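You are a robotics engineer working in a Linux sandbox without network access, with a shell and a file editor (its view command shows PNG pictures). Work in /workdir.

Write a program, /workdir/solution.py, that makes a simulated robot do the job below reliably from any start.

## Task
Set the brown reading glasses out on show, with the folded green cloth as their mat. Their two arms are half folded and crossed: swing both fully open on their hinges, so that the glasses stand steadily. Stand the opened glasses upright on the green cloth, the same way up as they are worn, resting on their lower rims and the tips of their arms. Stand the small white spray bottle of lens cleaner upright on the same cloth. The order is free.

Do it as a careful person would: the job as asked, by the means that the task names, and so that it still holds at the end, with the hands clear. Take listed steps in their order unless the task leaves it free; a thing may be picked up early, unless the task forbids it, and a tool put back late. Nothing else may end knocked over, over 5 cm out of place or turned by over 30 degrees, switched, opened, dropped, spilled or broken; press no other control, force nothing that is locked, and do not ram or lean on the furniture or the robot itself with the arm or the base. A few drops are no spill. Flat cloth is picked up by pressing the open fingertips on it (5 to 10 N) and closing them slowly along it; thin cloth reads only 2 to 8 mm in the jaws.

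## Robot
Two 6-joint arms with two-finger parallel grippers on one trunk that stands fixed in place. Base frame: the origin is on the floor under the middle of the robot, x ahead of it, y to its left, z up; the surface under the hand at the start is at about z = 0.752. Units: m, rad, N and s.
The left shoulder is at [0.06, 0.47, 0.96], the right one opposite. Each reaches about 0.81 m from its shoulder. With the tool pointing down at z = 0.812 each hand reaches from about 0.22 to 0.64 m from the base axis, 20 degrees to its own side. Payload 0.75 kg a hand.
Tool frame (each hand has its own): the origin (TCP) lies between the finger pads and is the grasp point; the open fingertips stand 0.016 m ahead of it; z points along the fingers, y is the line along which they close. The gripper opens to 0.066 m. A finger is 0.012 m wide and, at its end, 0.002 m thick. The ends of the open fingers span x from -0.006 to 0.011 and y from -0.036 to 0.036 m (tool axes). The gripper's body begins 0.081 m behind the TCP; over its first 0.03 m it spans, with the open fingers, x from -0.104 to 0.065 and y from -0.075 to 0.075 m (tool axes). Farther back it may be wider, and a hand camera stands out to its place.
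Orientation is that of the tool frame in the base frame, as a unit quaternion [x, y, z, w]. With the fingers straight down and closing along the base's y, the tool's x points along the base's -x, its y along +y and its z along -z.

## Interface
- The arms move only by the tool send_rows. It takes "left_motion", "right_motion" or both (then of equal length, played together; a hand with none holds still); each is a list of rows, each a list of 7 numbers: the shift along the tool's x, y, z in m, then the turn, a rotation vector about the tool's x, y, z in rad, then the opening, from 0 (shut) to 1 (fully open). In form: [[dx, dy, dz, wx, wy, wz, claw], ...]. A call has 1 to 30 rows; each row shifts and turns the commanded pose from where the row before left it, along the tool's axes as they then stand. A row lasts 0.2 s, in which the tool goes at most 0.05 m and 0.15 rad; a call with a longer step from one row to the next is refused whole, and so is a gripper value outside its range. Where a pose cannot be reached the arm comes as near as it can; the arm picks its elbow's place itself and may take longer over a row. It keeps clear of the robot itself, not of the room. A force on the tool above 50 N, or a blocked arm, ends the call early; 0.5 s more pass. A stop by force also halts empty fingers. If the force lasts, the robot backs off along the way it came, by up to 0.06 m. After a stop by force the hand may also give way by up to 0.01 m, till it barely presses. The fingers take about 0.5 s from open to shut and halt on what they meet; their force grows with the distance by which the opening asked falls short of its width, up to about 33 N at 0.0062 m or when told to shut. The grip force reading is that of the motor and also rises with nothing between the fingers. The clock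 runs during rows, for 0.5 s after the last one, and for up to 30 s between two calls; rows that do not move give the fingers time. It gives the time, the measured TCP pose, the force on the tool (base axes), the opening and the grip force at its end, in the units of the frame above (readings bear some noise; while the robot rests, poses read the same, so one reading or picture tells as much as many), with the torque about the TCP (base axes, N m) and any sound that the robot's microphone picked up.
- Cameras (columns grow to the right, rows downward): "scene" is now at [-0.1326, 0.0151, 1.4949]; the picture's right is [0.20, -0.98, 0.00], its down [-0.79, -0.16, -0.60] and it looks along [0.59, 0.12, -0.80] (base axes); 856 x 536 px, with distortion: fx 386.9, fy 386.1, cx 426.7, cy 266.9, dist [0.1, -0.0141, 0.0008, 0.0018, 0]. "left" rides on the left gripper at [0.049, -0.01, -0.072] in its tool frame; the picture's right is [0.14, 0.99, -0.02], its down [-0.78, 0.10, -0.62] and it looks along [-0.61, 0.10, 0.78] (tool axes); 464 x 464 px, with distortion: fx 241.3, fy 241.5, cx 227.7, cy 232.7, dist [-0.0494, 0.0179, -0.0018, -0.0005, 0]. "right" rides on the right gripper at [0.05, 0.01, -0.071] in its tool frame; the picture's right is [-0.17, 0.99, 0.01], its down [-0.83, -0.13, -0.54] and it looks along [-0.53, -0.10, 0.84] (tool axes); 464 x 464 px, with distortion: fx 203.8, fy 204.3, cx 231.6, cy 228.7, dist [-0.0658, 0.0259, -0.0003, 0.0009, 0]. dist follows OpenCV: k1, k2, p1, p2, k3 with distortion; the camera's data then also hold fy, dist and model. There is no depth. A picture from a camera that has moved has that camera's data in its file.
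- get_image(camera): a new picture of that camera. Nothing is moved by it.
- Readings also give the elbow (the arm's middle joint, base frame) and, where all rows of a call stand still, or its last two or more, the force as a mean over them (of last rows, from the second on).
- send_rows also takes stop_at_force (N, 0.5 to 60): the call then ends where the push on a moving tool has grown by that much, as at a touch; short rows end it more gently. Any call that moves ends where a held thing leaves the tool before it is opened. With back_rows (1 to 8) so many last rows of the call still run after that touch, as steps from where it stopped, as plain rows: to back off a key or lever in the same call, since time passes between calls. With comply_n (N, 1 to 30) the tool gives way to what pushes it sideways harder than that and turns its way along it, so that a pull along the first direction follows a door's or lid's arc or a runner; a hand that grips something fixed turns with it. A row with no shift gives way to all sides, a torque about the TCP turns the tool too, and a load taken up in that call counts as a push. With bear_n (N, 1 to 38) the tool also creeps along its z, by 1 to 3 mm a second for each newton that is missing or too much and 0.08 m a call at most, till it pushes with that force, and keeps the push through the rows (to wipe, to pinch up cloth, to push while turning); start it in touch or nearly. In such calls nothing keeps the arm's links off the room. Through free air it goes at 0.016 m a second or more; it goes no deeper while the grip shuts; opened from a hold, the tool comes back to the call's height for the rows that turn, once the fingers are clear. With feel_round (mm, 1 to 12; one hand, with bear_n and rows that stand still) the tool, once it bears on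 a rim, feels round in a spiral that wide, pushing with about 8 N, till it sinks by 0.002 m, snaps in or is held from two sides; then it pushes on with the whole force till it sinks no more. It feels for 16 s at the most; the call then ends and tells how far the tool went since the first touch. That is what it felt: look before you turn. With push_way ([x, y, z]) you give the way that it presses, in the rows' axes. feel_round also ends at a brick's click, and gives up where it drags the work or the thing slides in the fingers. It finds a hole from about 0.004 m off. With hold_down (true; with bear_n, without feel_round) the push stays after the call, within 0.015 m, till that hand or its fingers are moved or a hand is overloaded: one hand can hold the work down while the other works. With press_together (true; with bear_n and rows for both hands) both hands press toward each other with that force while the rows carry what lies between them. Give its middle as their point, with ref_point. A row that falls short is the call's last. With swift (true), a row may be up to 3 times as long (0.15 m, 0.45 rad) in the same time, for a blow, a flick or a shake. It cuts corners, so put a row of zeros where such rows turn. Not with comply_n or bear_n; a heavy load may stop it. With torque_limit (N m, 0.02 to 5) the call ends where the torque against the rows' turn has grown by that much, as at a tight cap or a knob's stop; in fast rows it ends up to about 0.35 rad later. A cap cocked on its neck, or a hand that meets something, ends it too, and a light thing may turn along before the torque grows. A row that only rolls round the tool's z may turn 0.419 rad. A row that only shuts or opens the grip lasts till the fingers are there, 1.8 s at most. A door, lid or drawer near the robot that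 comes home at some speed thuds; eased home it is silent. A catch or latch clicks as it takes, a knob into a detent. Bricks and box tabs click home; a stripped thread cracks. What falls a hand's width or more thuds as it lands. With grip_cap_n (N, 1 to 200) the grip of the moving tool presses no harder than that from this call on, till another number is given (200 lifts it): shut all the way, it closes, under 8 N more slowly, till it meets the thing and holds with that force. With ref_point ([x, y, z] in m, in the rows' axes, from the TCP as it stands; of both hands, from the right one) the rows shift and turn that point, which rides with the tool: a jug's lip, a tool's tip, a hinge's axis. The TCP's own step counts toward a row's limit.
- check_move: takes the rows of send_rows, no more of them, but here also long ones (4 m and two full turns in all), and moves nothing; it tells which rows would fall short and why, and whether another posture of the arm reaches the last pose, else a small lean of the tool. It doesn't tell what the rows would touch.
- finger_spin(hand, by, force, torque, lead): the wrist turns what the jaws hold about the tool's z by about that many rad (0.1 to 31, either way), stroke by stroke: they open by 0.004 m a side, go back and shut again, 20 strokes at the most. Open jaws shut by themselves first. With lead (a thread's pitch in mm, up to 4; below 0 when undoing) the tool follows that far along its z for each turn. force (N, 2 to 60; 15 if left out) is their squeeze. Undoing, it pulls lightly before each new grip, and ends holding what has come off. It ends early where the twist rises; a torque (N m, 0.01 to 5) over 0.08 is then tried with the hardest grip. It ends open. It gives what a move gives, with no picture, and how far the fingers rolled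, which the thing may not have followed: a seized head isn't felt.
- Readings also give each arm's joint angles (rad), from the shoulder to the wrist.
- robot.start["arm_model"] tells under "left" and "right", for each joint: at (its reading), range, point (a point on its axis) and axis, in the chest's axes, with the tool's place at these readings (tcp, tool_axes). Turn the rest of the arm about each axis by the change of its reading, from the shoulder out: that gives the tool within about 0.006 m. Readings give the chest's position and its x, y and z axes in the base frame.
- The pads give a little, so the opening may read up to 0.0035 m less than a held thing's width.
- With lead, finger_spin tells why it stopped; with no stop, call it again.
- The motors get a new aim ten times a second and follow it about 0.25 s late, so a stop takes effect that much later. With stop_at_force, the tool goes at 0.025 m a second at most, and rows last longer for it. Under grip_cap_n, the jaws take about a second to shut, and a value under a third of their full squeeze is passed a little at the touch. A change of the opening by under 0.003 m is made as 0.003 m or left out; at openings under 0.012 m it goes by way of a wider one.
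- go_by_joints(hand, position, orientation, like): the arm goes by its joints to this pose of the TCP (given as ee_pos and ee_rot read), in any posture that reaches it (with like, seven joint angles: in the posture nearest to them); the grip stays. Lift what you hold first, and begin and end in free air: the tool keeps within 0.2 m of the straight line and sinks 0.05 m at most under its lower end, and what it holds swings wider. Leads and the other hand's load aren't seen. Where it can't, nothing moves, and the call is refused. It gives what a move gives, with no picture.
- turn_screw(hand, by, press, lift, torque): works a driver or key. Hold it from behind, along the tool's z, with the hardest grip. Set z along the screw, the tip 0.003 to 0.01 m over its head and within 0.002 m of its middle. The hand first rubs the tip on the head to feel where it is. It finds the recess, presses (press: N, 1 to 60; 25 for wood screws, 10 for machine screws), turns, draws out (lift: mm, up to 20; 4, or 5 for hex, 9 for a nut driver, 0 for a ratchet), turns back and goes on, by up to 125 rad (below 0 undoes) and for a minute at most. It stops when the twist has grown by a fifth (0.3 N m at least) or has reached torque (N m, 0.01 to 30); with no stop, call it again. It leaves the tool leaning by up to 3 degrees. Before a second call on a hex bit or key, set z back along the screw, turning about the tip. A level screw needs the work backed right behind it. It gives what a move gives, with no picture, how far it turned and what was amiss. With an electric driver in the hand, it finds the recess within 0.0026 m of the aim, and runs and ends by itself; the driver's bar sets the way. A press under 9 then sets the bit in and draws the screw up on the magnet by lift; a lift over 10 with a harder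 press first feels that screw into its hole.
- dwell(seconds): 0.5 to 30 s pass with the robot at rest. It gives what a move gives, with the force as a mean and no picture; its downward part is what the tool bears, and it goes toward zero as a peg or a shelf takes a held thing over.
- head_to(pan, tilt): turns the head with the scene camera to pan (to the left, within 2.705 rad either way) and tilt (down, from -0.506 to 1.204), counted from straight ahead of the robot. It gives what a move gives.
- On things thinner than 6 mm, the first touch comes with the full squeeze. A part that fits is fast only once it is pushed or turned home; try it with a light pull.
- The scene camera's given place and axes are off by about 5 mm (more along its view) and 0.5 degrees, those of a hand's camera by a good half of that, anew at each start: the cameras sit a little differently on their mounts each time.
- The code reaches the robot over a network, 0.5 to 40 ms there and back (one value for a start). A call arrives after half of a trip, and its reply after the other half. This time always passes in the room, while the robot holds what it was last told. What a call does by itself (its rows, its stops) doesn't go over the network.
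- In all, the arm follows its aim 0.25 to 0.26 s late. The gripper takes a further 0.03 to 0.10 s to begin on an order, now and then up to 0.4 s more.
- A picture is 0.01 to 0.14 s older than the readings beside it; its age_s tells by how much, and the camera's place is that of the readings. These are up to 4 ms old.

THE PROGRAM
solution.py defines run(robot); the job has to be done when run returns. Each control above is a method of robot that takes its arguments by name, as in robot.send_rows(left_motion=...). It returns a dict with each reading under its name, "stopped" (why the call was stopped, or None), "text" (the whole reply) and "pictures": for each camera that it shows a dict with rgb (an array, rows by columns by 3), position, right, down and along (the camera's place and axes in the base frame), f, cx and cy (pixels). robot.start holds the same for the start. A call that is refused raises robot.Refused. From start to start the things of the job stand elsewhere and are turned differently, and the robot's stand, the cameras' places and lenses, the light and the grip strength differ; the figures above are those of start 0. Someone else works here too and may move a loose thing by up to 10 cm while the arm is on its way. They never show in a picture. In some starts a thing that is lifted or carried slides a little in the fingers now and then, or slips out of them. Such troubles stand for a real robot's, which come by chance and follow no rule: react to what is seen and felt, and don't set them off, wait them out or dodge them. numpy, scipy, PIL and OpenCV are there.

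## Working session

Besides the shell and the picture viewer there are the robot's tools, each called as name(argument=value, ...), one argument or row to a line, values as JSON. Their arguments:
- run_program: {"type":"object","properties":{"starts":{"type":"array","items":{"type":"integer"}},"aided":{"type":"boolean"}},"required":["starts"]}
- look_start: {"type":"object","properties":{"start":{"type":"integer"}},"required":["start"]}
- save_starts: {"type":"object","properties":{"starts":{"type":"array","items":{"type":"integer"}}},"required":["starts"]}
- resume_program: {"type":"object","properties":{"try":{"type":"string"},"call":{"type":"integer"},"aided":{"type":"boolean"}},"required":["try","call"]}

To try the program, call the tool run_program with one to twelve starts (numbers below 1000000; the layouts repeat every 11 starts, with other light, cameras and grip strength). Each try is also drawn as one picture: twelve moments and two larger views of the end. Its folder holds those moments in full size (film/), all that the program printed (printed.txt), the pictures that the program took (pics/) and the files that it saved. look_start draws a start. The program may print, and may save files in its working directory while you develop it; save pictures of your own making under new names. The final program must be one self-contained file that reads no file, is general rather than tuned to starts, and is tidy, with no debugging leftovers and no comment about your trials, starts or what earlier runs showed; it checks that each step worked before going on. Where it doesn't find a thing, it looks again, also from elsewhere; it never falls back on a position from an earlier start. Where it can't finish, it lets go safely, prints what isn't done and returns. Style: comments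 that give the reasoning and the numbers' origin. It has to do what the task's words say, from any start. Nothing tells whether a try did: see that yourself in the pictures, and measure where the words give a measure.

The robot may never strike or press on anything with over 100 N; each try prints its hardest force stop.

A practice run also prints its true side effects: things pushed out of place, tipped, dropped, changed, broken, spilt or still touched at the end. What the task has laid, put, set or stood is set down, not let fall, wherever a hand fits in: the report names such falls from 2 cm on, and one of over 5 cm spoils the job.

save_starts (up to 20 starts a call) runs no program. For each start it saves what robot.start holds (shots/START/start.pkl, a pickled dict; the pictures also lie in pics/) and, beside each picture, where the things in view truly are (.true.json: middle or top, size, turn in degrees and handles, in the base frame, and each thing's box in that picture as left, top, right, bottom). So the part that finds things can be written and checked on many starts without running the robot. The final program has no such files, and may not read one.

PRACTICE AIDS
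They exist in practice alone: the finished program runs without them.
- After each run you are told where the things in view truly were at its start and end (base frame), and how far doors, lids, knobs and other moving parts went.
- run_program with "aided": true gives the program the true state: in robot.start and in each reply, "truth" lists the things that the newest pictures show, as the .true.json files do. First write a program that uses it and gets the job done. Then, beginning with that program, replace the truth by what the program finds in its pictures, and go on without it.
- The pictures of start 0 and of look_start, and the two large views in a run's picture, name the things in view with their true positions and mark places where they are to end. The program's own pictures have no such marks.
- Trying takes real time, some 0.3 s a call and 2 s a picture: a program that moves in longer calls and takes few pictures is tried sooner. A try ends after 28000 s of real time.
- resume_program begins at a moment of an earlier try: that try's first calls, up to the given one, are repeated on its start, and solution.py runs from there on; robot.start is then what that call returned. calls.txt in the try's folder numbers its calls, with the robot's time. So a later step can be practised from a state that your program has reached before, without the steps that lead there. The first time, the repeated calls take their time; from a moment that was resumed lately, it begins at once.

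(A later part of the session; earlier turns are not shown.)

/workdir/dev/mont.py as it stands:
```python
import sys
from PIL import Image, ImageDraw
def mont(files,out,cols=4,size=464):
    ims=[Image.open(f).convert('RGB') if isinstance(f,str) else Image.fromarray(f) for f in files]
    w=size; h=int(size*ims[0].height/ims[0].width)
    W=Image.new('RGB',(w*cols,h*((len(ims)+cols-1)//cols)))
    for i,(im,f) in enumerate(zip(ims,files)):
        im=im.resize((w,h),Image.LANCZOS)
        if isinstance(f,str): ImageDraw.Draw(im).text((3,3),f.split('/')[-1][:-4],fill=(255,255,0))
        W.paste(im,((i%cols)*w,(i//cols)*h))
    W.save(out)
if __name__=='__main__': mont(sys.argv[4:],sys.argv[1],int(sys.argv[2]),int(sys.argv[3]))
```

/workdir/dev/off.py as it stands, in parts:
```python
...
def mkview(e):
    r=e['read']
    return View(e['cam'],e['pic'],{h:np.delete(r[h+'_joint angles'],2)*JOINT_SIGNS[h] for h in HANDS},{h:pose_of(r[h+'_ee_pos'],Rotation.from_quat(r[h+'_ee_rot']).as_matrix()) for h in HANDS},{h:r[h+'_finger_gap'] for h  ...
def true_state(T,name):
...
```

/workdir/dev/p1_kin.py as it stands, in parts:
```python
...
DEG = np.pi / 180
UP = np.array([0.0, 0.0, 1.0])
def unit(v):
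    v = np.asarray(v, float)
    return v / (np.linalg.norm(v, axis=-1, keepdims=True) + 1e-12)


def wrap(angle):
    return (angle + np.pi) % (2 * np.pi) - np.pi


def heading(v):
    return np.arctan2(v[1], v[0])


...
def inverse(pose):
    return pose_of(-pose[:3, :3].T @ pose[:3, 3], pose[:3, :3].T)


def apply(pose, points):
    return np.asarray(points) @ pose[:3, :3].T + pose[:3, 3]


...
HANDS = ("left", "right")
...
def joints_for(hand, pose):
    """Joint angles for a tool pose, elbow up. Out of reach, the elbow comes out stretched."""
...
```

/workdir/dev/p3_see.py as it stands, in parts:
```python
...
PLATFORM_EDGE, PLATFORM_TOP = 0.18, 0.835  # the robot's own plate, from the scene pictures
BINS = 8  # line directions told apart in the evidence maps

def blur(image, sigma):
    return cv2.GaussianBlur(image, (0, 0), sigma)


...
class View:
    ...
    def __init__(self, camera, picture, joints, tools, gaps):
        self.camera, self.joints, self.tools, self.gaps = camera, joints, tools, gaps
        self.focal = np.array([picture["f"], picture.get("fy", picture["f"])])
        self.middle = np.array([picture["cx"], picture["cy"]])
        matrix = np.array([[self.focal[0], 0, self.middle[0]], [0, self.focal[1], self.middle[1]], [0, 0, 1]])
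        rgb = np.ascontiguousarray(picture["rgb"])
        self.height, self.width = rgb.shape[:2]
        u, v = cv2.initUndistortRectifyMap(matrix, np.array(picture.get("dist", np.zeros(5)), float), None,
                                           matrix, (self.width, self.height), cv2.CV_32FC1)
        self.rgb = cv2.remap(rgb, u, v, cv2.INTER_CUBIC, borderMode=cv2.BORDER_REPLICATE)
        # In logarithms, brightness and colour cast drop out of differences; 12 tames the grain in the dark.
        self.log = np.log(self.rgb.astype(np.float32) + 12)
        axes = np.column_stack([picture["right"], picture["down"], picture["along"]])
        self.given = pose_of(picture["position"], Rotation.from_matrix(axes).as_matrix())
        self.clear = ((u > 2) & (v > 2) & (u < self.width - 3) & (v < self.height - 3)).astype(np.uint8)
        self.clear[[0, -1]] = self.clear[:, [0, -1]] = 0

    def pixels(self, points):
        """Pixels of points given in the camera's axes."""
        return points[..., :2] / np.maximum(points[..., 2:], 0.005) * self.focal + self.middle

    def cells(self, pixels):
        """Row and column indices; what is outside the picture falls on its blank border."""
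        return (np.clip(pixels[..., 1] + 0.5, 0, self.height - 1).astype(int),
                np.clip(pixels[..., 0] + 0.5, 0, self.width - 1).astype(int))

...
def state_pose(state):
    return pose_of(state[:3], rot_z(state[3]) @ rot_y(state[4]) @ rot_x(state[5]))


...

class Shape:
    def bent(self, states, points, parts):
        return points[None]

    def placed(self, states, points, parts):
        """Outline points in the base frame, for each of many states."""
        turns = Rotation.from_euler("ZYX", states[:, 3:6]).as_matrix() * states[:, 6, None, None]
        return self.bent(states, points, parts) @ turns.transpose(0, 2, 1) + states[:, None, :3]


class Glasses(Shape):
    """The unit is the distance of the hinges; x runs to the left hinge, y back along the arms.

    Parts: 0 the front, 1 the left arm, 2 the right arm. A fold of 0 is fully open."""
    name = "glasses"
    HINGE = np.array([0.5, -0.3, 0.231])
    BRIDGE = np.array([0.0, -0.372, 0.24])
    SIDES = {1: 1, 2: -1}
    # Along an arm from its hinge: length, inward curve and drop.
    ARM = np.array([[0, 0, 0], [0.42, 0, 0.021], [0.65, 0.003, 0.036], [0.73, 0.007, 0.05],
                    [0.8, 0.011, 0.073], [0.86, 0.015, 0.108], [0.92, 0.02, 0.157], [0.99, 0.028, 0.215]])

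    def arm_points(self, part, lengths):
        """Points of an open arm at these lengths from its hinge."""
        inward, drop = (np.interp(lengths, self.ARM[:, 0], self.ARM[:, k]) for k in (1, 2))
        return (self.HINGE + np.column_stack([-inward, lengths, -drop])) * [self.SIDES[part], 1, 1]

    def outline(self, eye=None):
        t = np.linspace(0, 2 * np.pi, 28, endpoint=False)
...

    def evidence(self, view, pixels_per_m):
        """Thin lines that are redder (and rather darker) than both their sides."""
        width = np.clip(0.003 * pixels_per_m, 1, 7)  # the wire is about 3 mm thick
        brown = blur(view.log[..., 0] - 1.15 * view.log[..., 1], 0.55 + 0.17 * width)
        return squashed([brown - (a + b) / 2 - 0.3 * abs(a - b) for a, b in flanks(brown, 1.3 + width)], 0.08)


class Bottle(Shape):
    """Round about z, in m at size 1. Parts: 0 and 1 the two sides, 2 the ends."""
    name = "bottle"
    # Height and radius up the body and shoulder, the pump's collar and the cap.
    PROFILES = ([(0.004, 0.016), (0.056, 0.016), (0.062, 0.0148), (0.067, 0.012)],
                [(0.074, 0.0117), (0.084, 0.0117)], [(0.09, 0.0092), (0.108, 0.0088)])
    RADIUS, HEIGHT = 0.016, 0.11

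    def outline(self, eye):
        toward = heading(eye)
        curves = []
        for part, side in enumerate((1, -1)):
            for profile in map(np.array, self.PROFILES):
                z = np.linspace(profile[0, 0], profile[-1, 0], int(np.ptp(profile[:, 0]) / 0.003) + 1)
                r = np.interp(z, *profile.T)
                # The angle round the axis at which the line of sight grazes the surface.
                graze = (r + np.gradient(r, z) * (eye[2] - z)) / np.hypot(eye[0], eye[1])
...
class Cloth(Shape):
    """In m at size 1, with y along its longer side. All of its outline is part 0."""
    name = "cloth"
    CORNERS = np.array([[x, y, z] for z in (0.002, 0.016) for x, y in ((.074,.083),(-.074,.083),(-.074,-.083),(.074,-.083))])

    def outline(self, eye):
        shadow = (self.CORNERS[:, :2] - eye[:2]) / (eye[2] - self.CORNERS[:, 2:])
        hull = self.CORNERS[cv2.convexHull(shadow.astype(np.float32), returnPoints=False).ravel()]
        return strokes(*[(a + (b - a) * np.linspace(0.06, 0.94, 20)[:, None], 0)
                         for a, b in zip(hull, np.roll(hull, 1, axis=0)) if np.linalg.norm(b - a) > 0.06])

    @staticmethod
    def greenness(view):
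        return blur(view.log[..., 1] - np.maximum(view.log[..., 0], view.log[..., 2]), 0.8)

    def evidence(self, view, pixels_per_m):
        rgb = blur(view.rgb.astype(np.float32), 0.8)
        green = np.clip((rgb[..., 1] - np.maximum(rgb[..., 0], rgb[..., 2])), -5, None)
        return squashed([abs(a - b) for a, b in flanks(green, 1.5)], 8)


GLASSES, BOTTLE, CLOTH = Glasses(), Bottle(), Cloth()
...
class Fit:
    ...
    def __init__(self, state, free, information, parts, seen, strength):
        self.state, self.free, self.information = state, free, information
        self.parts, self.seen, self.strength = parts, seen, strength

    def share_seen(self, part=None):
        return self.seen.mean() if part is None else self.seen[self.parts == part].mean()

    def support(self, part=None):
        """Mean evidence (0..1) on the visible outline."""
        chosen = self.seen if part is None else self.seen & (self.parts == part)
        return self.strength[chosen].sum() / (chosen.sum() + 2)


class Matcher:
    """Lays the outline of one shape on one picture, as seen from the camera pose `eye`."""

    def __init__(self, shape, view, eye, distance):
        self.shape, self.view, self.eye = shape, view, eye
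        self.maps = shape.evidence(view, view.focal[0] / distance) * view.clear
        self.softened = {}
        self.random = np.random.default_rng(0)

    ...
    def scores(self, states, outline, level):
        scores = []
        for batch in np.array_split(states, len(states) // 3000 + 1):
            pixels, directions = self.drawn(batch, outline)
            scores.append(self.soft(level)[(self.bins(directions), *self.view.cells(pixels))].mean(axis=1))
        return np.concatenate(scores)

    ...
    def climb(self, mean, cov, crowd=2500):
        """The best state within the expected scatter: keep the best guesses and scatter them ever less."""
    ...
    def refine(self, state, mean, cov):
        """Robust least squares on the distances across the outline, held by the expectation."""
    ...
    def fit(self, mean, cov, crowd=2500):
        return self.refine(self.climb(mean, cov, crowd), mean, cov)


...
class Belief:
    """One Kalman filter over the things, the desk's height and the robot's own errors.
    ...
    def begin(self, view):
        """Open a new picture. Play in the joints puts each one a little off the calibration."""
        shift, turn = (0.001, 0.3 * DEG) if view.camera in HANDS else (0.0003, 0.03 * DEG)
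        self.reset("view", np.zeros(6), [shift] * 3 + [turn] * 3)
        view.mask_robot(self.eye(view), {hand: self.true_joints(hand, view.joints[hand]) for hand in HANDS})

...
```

View /workdir/v/a.png

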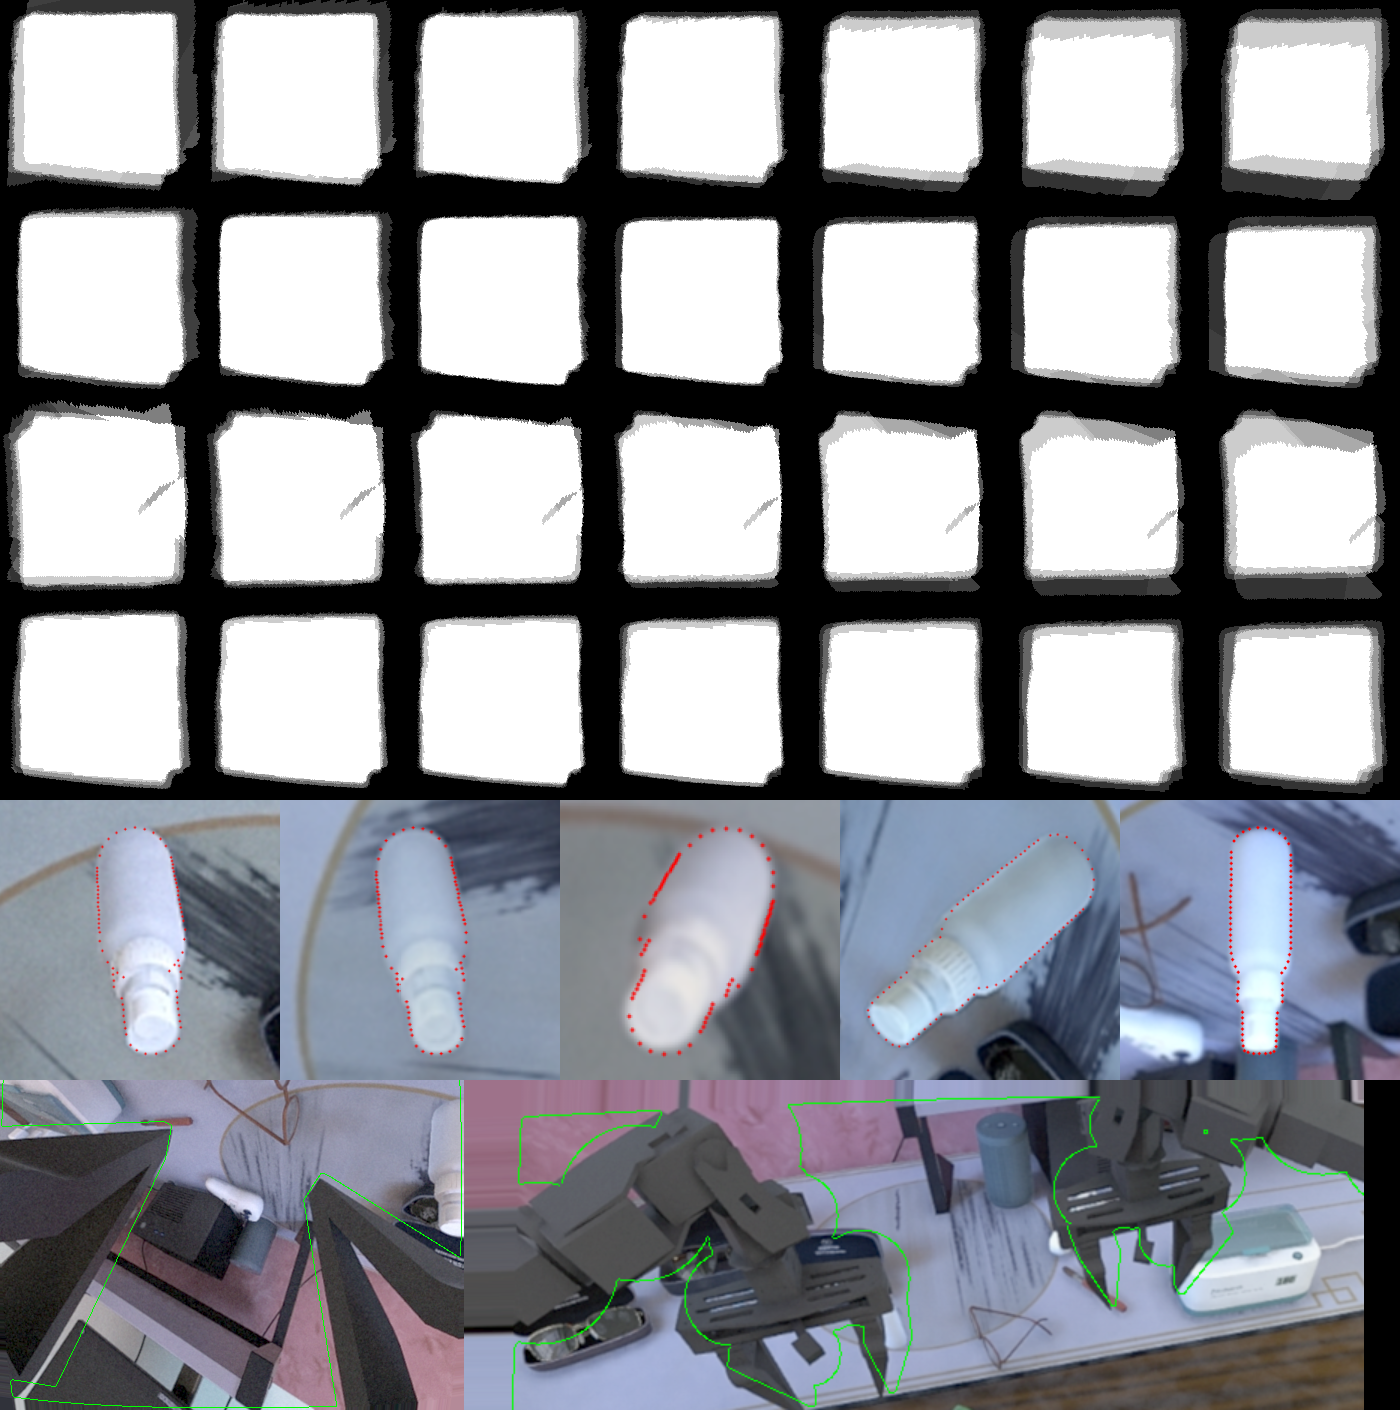

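```bash
cd /workdir; cat > dev/t5.py <<'EOF'
exec(open('dev/off.py').read())
from scipy.optimize import least_squares
V=[]; lag=[]
for k,(f,x,cov,at) in enumerate(pickle.load(open('dev/cal3.pkl','rb'))):
    log,moves=pickle.load(open(f,'rb')); B=Belief(); B.x,B.cov,B.at=x,cov,at; T=log[-1]['truth']; c=true_state(T,'cloth')
    if '26' in f[9:]: c[3]+=np.pi
    for h in HANDS:
        L=[]
        for hh,a,cm,b,F,Tq in moves:
            if hh!=h: continue
            qa,qc,qb=(joints_for(h,p) for p in (a,cm,b)); L.append(np.where(abs(qc-qa)>.05,(qc-qb)*np.sign(qc-qa),np.nan))
        print(f[9:16],h[0],np.nanmean(L,0)*1e3,np.nanstd(L,0)*1e3)
    for e in log:
        if e['tag'] not in('cloth','aimed'): continue
        v=mkview(e); B.begin(v); eye=B.eye(v); rgb=blur(v.rgb.astype(np.float32),.8); g=rgb[...,1]-np.maximum(rgb[...,0],rgb[...,2]); g=np.maximum(g,-5)
        ce=v.cells(v.pixels(apply(inverse(eye),c[:3]))); th=(g[ce]-5)*.45
        m=(cv2.resize(g,None,fx=4,fy=4,interpolation=cv2.INTER_CUBIC)>th).astype('uint8'); cs=[q for q in cv2.findContours(m,cv2.RETR_EXTERNAL,cv2.CHAIN_APPROX_NONE)[0] if cv2.pointPolygonTest(q,(int(ce[1])*4,int(ce[0])*4),False)>0]
        p=(cs[0][:,0]-1.5)/4; p=p[::len(p)//100]; p=p[cv2.erode(v.clear,np.ones((15,15)))[v.cells(p)]>0]; V.append((k,v,eye,c,p))
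X0=np.array([[-.075,.083,.012],[.076,.083,.012],[.08,-.065,.012],[-.076,-.068,.01],[.064,-.083,.005],[-.073,.08,.002],[.074,.08,.002],[.072,-.066,.002],[-.076,-.068,.002]])
def res(x):
    X=x[:27].reshape(-1,3); d=x[27:].reshape(-1,4); o=[]
    for k,v,eye,c,p in V:
        c=c.copy(); c[[0,1,3,6]]+=d[k]; u=v.pixels(apply(inverse(eye)@state_pose(c),X*c[6])); h=u[cv2.convexHull(u.astype('float32'),returnPoints=False).ravel()]
        n=unit(np.roll(h,-1,0)-h)[:,::-1]*[1,-1]; o.append(((p[:,None]-h)*n).sum(2).max(1))
    return np.r_[np.concatenate(o),(X-X0).ravel()/.004,(d/[.001,.001,.01,.01]).ravel()]
r=least_squares(res,np.r_[X0.ravel(),np.zeros(24)],loss='cauchy',f_scale=1.,x_scale=.01); print(r.x[:27].reshape(-1,3)*1e3,r.x[27:].reshape(-1,4)*1e3,np.median(abs(r.fun)))
EOF
python3 dev/t5.py
```

```text
start20 l [ 2.6 15.8  8.3  3.   5.2  6.6] [3.1 8.3 4.5 8.5 5.  8.3]
start20 r [-0.4 16.1  6.6  4.1  7.7  4.6] [ 7.4  9.5  7.5 14.1  4.3 10.5]
start24 l [-2.5 12.5  6.   1.9  7.   1.8] [ 9.1  4.1  7.3 13.3  3.3 12.2]
start24 r [ 0.3 12.4  9.3  8.3  5.5 11.4] [ 7.7  5.2  4.6 10.8  4.6  8.7]
start26 l [ 0.8 17.5  9.2  0.3  4.7  6.6] [5.8 8.7 5.6 7.2 4.9 8.1]
start26 r [-0.6 15.2  8.7  0.5  4.1  1.1] [ 6.3 13.2  6.1  7.   6.   6.6]
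start27 l [-3.4 14.9  7.5  2.   8.4  4.2] [ 9.2  9.   5.7 10.8  6.9 10.4]
start27 r [ 2.6 16.8  9.5  1.2  5.3  7.1] [2.3 9.4 3.6 6.9 3.6 4.3]
start29 l [-7.4 17.4  5.2 -6.3  7.5 -7.6] [13.2  5.1  9.8 12.9  5.   9.4]
start29 r [ 4.4 12.9  7.9  5.3  5.3  5.1] [2.5 6.5 3.2 7.9 6.1 8. ]
start9/ l [ 1.8 13.5 10.2  3.3  8.5  3.9] [4.3 2.7 3.5 9.9 5.  8.4]
start9/ r [-0.4 20.6  8.9  4.7  6.2  2.8] [ 6.4  7.7  3.8  9.7  4.4 10.5]
[[-79.   82.3   6.5]
 [ 75.6  82.5  10.5]
 [ 80.2 -59.8  13. ]
 [-79.8 -71.9   9.7]
 [ 59.6 -85.2   7.1]
 [-79.5  77.5   1.4]
 [ 74.7  72.6  -4.2]
 [ 75.3 -65.3 -11.1]
 [-78.9 -64.1   2. ]] [[ 2.2 -0.2  0.1  1.4]
 [-0.5  0.3 -1.2 -7.2]
 [-0.1  0.5  3.2 -1.9]
 [-2.5  0.   0.2 -1.7]
 [-2.1 -1.3 -6.7 14.3]
 [ 1.6  0.6  4.4 -5. ]] 0.7831180979205641
```

```bash
cd /workdir; python3 - <<'EOF'
s=open('dev/p3_see.py').read()
a=s.index("    CORNERS = np.array([[x, y, z] for z in (0.002"); b=s.index("\n",a)
s=s[:a]+'''    CORNERS = np.array([[-79, 82, 8], [75.5, 82.5, 11], [80, -61, 12], [60, -85, 7], [-79.5, -72, 10],
                        [-79, 78, 1], [74, 76, 1], [75, -66, 1], [-79, -66, 1]]) / 1000
    TOP = 0.012
    SIZES, YAWS, EXTRA, EXTRA_SIGMA = (0.85, 1.0, 1.15), 24, [1.0], [0.1]'''+s[b:]
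s=s.replace('''    def evidence(self, view, pixels_per_m):
        rgb = blur(view.rgb''','''    def looks_right(self, view, eye, state):
        inside = np.mgrid[-0.06:0.061:0.02, -0.06:0.061:0.02, 0.01:0.011].reshape(3, -1).T
        return np.median(self.colours(view, eye, state, inside, self.greenness(view))) > 0.15

    def evidence(self, view, pixels_per_m):
        rgb = blur(view.rgb''')
s=s.replace('''    RADIUS, HEIGHT = 0.016, 0.11
''','''    RADIUS, HEIGHT = 0.016, 0.11
    SIZES, YAWS, EXTRA, EXTRA_SIGMA = (0.85, 0.95, 1.05, 1.15), 1, [1.0], [0.1]
''')
s=s.replace('''    def evidence(self, view, pixels_per_m):
        """Edges of brightness''','''    def looks_right(self, view, eye, state):
        """White all the way up: light for this picture, and even in brightness and tint."""
        axis = np.outer(np.linspace(0.01, 0.1, 19), UP)
        colours = self.colours(view, eye, state, axis, blur(view.log, 0.7))
        light, tint = colours.mean(axis=1), colours[:, 2] - colours[:, 0]
        return (np.median(light) > np.percentile(view.log.mean(axis=2), 95) - 0.5
                and np.percentile(light, 15) > np.median(light) - 0.35 and tint.std() < 0.1)

    def evidence(self, view, pixels_per_m):
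        """Edges of brightness''')
s=s.replace('''    SIDES = {1: 1, 2: -1}
''','''    SIDES = {1: 1, 2: -1}
    SIZES, YAWS = (0.108, 0.122, 0.138, 0.155), 36
    EXTRA, EXTRA_SIGMA = [0.131, 38 * DEG, 38 * DEG], [0.015, 5 * DEG, 5 * DEG]
''')
s=s.replace('''class Shape:
    def bent''','''class Shape:
    """SIZES and YAWS set the grid of a search; EXTRA is the usual size (and folds) of the thing."""

    def looks_right(self, view, eye, state):
        return True

    @staticmethod
    def colours(view, eye, state, points, image):
        """The image's values at those of the thing's points that are in sight."""
        cells = view.cells(view.pixels(apply(inverse(eye) @ state_pose(state), points * state[6])))
        seen = view.clear[cells] > 0
        return image[cells][seen] if seen.any() else 0 * image[cells]

    def bent''')
s=s.replace('''        return self.refine(self.climb(mean, cov, crowd), mean, cov)
''','''        fit = self.refine(self.climb(mean, cov, crowd), mean, cov)
        fit.surprise = np.sqrt((fit.state - mean) @ np.linalg.solve(cov, fit.state - mean))
        if not self.shape.looks_right(self.view, self.eye, fit.state):
            fit.strength = 0 * fit.strength
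        return fit

    def search(self, places, like, sizes, yaws, sigma):
        """Try the state `like` at all these places, sizes and yaws; the fits, best first."""
        places = places[self.view.clear[self.view.cells(self.view.pixels(apply(inverse(self.eye), places)))] > 0]
        if len(places) == 0:
            return []
        states = np.tile(like, (len(places), len(sizes), yaws, 1))
        states[..., :3] = places[:, None, None]
        # Yaws count from the way to the camera, so that one outline serves for a round thing.
        states[..., 3] = heading((self.eye[:3, 3] - places).T)[:, None, None] + np.arange(yaws) * 2 * np.pi / yaws
        states[..., 6] = np.array(sizes)[:, None]
        outline = self.outline(states[len(states) // 2, 0, 0])
        states = states.reshape(-1, len(like))
        level = int(np.clip(round(0.7 * SEARCH_STEP * self.pixels_per_m), 2, 8))
        for every, keep in ((len(outline[0]) // 13, 20000), (2, 1500)):
            if len(states) > keep:
                states = states[np.argsort(-self.scores(states, [a[::every] for a in outline], level))[:keep]]
        states = states[np.argsort(-self.scores(states, outline, level))]
        fits = []
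        while len(states) and len(fits) < 24:
            if self.shape.looks_right(self.view, self.eye, states[0]):
                fits.append(self.fit(states[0], np.diag(np.square(sigma)), crowd=800))
                states = states[(np.linalg.norm(states[:, :2] - states[0, :2], axis=1) > 0.02)
                                | (abs(wrap(states[:, 3] - states[0, 3])) > 0.3)]
            else:
                states = states[1:]
        return sorted(fits, key=lambda fit: -fit.merit())
''')
s=s.replace('''        self.maps = shape.evidence(view, view.focal[0] / distance) * view.clear''','''        self.pixels_per_m = view.focal[0] / distance
        self.maps = shape.evidence(view, self.pixels_per_m) * view.clear''')
s=s.replace('''        return self.strength[chosen].sum() / (chosen.sum() + 2)
''','''        return self.strength[chosen].sum() / (chosen.sum() + 2)

    def merit(self):
        """For ranking rivals: how much of the whole outline has clear evidence."""
        return np.where(self.seen, np.minimum(self.strength / 0.55, 1), 0.4).mean()
''')
s=s.replace("self.parts, self.seen, self.strength = parts, seen, strength\n","self.parts, self.seen, self.strength = parts, seen, strength\n        self.surprise = 0.0  # standard deviations from what was expected\n")
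s=s.replace("BINS = 8  #","SEARCH_STEP = 0.011  # about four pixels of the scene camera\nBINS = 8  #")
open('dev/p3_see.py','w').write(s)
EOF
cat > dev/t6.py <<'EOF'
exec(open('dev/off.py').read())
import json
E=[]
for f in sorted(glob.glob('runs/003*/log.pkl')):
    log,_=pickle.load(open(f,'rb')); e=log[1]; e['truth']=log[-1]['truth']; E.append((f[14:16],e))
for s in [0,1,2,3,4,5,7,8,10,12,14,16,17,18]:
    d=pickle.load(open(f'shots/{s}/start.pkl','rb')); T={t['name']:t for f in glob.glob(f'shots/{s}/pics/*.true.json') for t in json.load(open(f))['things']}
    E.append((s,dict(cam='scene',read=d,pic=d['pictures']['scene'],truth=T)))
for s,e in E:
    B=Belief(); v=mkview(e); B.begin(v); eye=B.eye(v); o=f'{s:>3}'
    for sh in (GLASSES,BOTTLE,CLOTH):
        t=time.time(); st=SEARCH_STEP*(.4 if sh is BOTTLE else 1); places=np.mgrid[.22:.82:st,-.75:.8:st,.75:.76].reshape(3,-1).T
        fits=Matcher(sh,v,eye,1.).search(places,np.r_[np.zeros(6),sh.EXTRA],sh.SIZES,sh.YAWS,np.r_[.008,.008,.001,.1,.01,.01,sh.EXTRA_SIGMA[0]/2,sh.EXTRA_SIGMA[1:]])
        tr=true_state(e['truth'],sh.name); p=eye[:3,3]+(tr[:3]-eye[:3,3])*(eye[2,3]-.75)/(eye[2,3]-tr[2])
        ok=lambda f: np.linalg.norm(f.state[:2]-p[:2])<.035 and (sh is BOTTLE or abs(wrap((f.state[3]-tr[3])*(2 if sh is CLOTH else 1)))<.2)
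        g=[f for f in fits if ok(f)]; b=[f for f in fits if not ok(f) or (sh is CLOTH and abs(wrap(f.state[3]-g[0].state[3]))>1)]
        o+=f" | {sh.name[0]} "+(f"{g[0].merit():.2f} {g[0].support():.2f} s{g[0].share_seen():.1f}" if g else '---- ---- ----')+(f" vs {b[0].merit():.2f} {b[0].support():.2f}" if b else ' vs ---- ----')+f" {time.time()-t:.1f}s"
    print(o)
EOF
python3 dev/t6.py
```

```text
 20 | g 0.87 0.55 s1.0 vs 0.65 0.39 3.1s | b 0.89 0.67 s1.0 vs 0.89 0.64 8.9s | c 0.80 0.69 s0.7 vs 0.78 0.67 1.6s
 24 | g 0.97 0.66 s1.0 vs 0.87 0.60 3.0s | b 0.93 0.74 s1.0 vs 0.86 0.61 8.2s | c 0.85 0.75 s0.8 vs 0.82 0.71 1.6s
 26 | g 0.84 0.54 s1.0 vs 0.64 0.39 3.0s | b 0.86 0.69 s1.0 vs 0.88 0.65 8.6s | c 0.75 0.64 s0.6 vs 0.73 0.58 1.7s
 27 | g 0.93 0.58 s1.0 vs 0.47 0.29 3.1s | b 1.00 0.77 s1.0 vs 0.90 0.66 8.2s | c 0.99 0.58 s1.0 vs 0.82 0.47 1.6s
 29 | g 0.78 0.46 s1.0 vs 0.58 0.34 2.8s | b 0.99 0.83 s1.0 vs 0.69 0.46 7.3s | c 1.00 0.70 s1.0 vs 0.87 0.58 1.5s
 9/ | g 0.84 0.49 s1.0 vs 0.60 0.35 3.2s | b 1.00 0.81 s1.0 vs 0.84 0.61 9.0s | c 0.79 0.71 s0.7 vs 0.78 0.70 1.7s
  0 | g 0.87 0.53 s1.0 vs 0.65 0.39 2.7s | b 0.18 0.00 s0.6 vs 0.91 0.66 4.8s | c 0.96 0.66 s0.9 vs 0.90 0.61 1.4s
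  1 | g 0.82 0.49 s1.0 vs 0.64 0.54 3.1s | b ---- ---- ---- vs 0.83 0.61 2.7s | c 0.99 0.71 s1.0 vs 0.89 0.62 1.6s
  2 | g 0.92 0.58 s1.0 vs 0.59 0.36 2.9s | b 0.89 0.74 s1.0 vs 0.87 0.63 9.8s | c 0.78 0.66 s0.6 vs 0.78 0.66 1.6s
  3 | g 0.90 0.55 s1.0 vs 0.71 0.48 2.8s | b ---- ---- ---- vs 0.83 0.61 7.3s | c 0.86 0.72 s0.8 vs 0.81 0.62 1.5s
  4 | g 0.77 0.44 s1.0 vs 0.56 0.31 3.1s | b ---- ---- ---- vs 0.85 0.61 4.3s | c 1.00 0.75 s1.0 vs 0.88 0.60 1.6s
  5 | g 0.78 0.43 s1.0 vs 0.54 0.34 2.9s | b 1.00 0.84 s1.0 vs 0.88 0.62 9.6s | c 1.00 0.68 s1.0 vs 0.93 0.60 1.7s
  7 | g 0.86 0.51 s1.0 vs 0.60 0.35 3.0s | b 0.99 0.80 s1.0 vs 0.79 0.54 7.5s | c 1.00 0.66 s1.0 vs 0.90 0.56 1.6s
  8 | g 0.79 0.46 s1.0 vs 0.44 0.29 2.7s | b 0.49 0.62 s0.2 vs 0.72 0.47 10.6s | c 0.94 0.72 s0.9 vs 0.86 0.63 1.4s
 10 | g 0.90 0.56 s1.0 vs 0.67 0.42 2.7s | b 0.94 0.67 s1.0 vs 0.91 0.67 11.2s | c 0.82 0.69 s0.7 vs 0.79 0.66 1.4s
 12 | g 0.73 0.40 s1.0 vs 0.55 0.32 3.0s | b 0.12 0.00 s0.7 vs 0.86 0.62 10.8s | c 1.00 0.66 s1.0 vs 0.89 0.57 1.6s
 14 | g 0.98 0.67 s1.0 vs 0.58 0.36 2.9s | b ---- ---- ---- vs 0.78 0.58 9.1s | c 1.00 0.75 s1.0 vs 0.87 0.59 1.7s
 16 | g 0.89 0.52 s1.0 vs 0.50 0.32 3.1s | b 0.87 0.68 s1.0 vs 0.88 0.70 11.8s | c 1.00 0.59 s1.0 vs 0.91 0.52 1.7s
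 17 | g 0.83 0.53 s1.0 vs 0.69 0.41 2.2s | b 0.88 0.77 s0.9 vs 0.79 0.66 5.6s | c 1.00 0.69 s1.0 vs 0.91 0.59 1.3s
 18 | g 0.77 0.43 s1.0 vs 0.57 0.33 2.7s | b 0.96 0.77 s1.0 vs 0.79 0.60 6.6s | c 1.00 0.66 s1.0 vs 0.90 0.58 1.5s
```

```bash
cd /workdir; python3 - <<'EOF'
s=open('dev/p3_see.py').read()
a=s.index('    def looks_right(self, view, eye, state):\n        """White'); b=s.index('    def evidence',a)
s=s[:a]+'''    def likeness(self, view, eye, state):
        """Light, smooth inside, and lighter or less blue than what lies on both sides of it."""
        toward = heading(apply(inverse(state_pose(state)), eye[:3, 3]))
        across = np.array([-np.sin(toward), np.cos(toward), 0])
        heights = np.r_[np.linspace(0.008, 0.056, 10), 0.078, 0.094, 0.1, 0.105]
        radii = np.interp(heights, *np.vstack(self.PROFILES).T)

        def whiteness(offsets):
            return self.colours(view, eye, state, np.outer(heights, UP) + np.outer(offsets, across), view.white)

        inside = np.concatenate([whiteness(share * radii) for share in (-0.45, 0, 0.45)])
        level = np.median(inside)
        stands_out = min(np.clip((level - whiteness(side * (radii + 0.006))) / 0.15, -1, 1).mean() for side in (1, -1))
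        return (np.clip(2 - (view.bright - level) / 0.4, 0, 1)
                * np.clip(1.5 - np.abs(inside - level).mean() / 0.25, 0, 1) * (0.75 + 0.25 * stands_out))

'''+s[b:]
s=s.replace('''    def looks_right(self, view, eye, state):
        return True''','''    def likeness(self, view, eye, state):
        """How well (0..1) the colours within the outline suit the thing."""
        return 1.0''')
s=s.replace('''    def looks_right(self, view, eye, state):
        inside''','''    def likeness(self, view, eye, state):
        inside''')
s=s.replace("return np.median(self.colours(view, eye, state, inside, self.greenness(view))) > 0.15","return float(np.median(self.colours(view, eye, state, inside, view.green)) > 0.15)")
a=s.index('    @staticmethod\n    def greenness'); b=s.index('    def likeness',a); s=s[:a]+s[b:]
s=s.replace('''        axes = np.column_stack([picture["right"]''','''        red, green, blue = blur(self.log, 0.6).transpose(2, 0, 1)
        self.green = green - np.maximum(red, blue)
        self.white = (red + green) / 2  # the desk mat is bluish, so blue is left out
        self.bright = np.percentile(self.white, 95)
        axes = np.column_stack([picture["right"]''')
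s=s.replace('''        if not self.shape.looks_right(self.view, self.eye, fit.state):
            fit.strength = 0 * fit.strength
''','''        fit.likeness = self.shape.likeness(self.view, self.eye, fit.state)
''')
s=s.replace("if self.shape.looks_right(self.view, self.eye, states[0]):","if self.shape.likeness(self.view, self.eye, states[0]) > 0.4:")
s=s.replace("return np.where(self.seen, np.minimum(self.strength / 0.55, 1), 0.4).mean()","return self.likeness * np.where(self.seen, np.minimum(self.strength / 0.55, 1), 0.4).mean()")
s=s.replace("        self.surprise = 0.0  #","        self.likeness = 1.0\n        self.surprise = 0.0  #")
open('dev/p3_see.py','w').write(s)
t=open('dev/t6.py').read().replace("(GLASSES,BOTTLE,CLOTH)","(BOTTLE,)").replace("s{g[0].share_seen():.1f}","L{g[0].likeness:.2f}").replace("{b[0].support():.2f}","{b[0].support():.2f} L{b[0].likeness:.2f} {(b[0].state[:2]-p[:2])*100}")
open('dev/t6.py','w').write(t)
EOF
OMP_NUM_THREADS=1 python3 dev/t6.py
```

```text
 20 | b 0.77 0.61 L0.97 vs 0.62 0.54 L0.77 [  5.7 -17.2] 1.4s
 24 | b 0.84 0.74 L0.91 vs 0.60 0.61 L0.70 [  9.1 -16.1] 1.4s
 26 | b 0.68 0.67 L0.86 vs 0.50 0.60 L0.62 [ 10.7 -17.8] 1.4s
 27 | b 1.00 0.77 L1.00 vs 0.90 0.66 L1.00 [3.9 1.4] 1.3s
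 29 | b 0.99 0.83 L1.00 vs 0.77 0.58 L1.00 [ 4.6 -0.8] 1.1s
 9/ | b 1.00 0.81 L1.00 vs 0.64 0.49 L0.93 [ 30.7 -88.7] 1.4s
  0 | b 0.45 0.81 L0.75 vs 0.80 0.68 L0.88 [ 19.8 -19.4] 1.1s
  1 | b ---- ---- ---- vs 0.63 0.50 L0.95 [ 8.4 -9.9] 1.1s
  2 | b 0.62 0.74 L0.71 vs 0.64 0.62 L0.77 [  6.  -17.9] 1.2s
  3 | b ---- ---- ---- vs 0.74 0.54 L0.96 [ 10.  -23.7] 1.2s
  4 | b ---- ---- ---- vs 0.71 0.59 L0.85 [ 12.  -15.6] 1.2s
  5 | b 1.00 0.84 L1.00 vs 0.81 0.62 L0.93 [  7.4 -17.5] 1.1s
  7 | b 0.94 0.81 L0.96 vs 0.72 0.53 L0.93 [ 11.4 -14.7] 1.1s
  8 | b ---- ---- ---- vs 0.57 0.64 L0.96 [ 7.9 -0.3] 1.1s
 10 | b 0.93 0.67 L1.00 vs 0.90 0.67 L1.00 [ 3.9 -0.5] 1.0s
 12 | b 0.26 0.53 L0.38 vs 0.66 0.64 L0.80 [ -3.2 -73.9] 1.2s
 14 | b ---- ---- ---- vs 0.64 0.52 L0.82 [ 12.7 -11. ] 1.0s
 16 | b 0.66 0.61 L0.88 vs 0.72 0.77 L1.00 [  6.5 -18.2] 1.0s
 17 | b 0.88 0.79 L1.00 vs 0.79 0.66 L1.00 [4.1 1.9] 0.9s
 18 | b 0.96 0.77 L1.00 vs 0.77 0.60 L0.98 [ 6.5 -1.4] 0.9s
```

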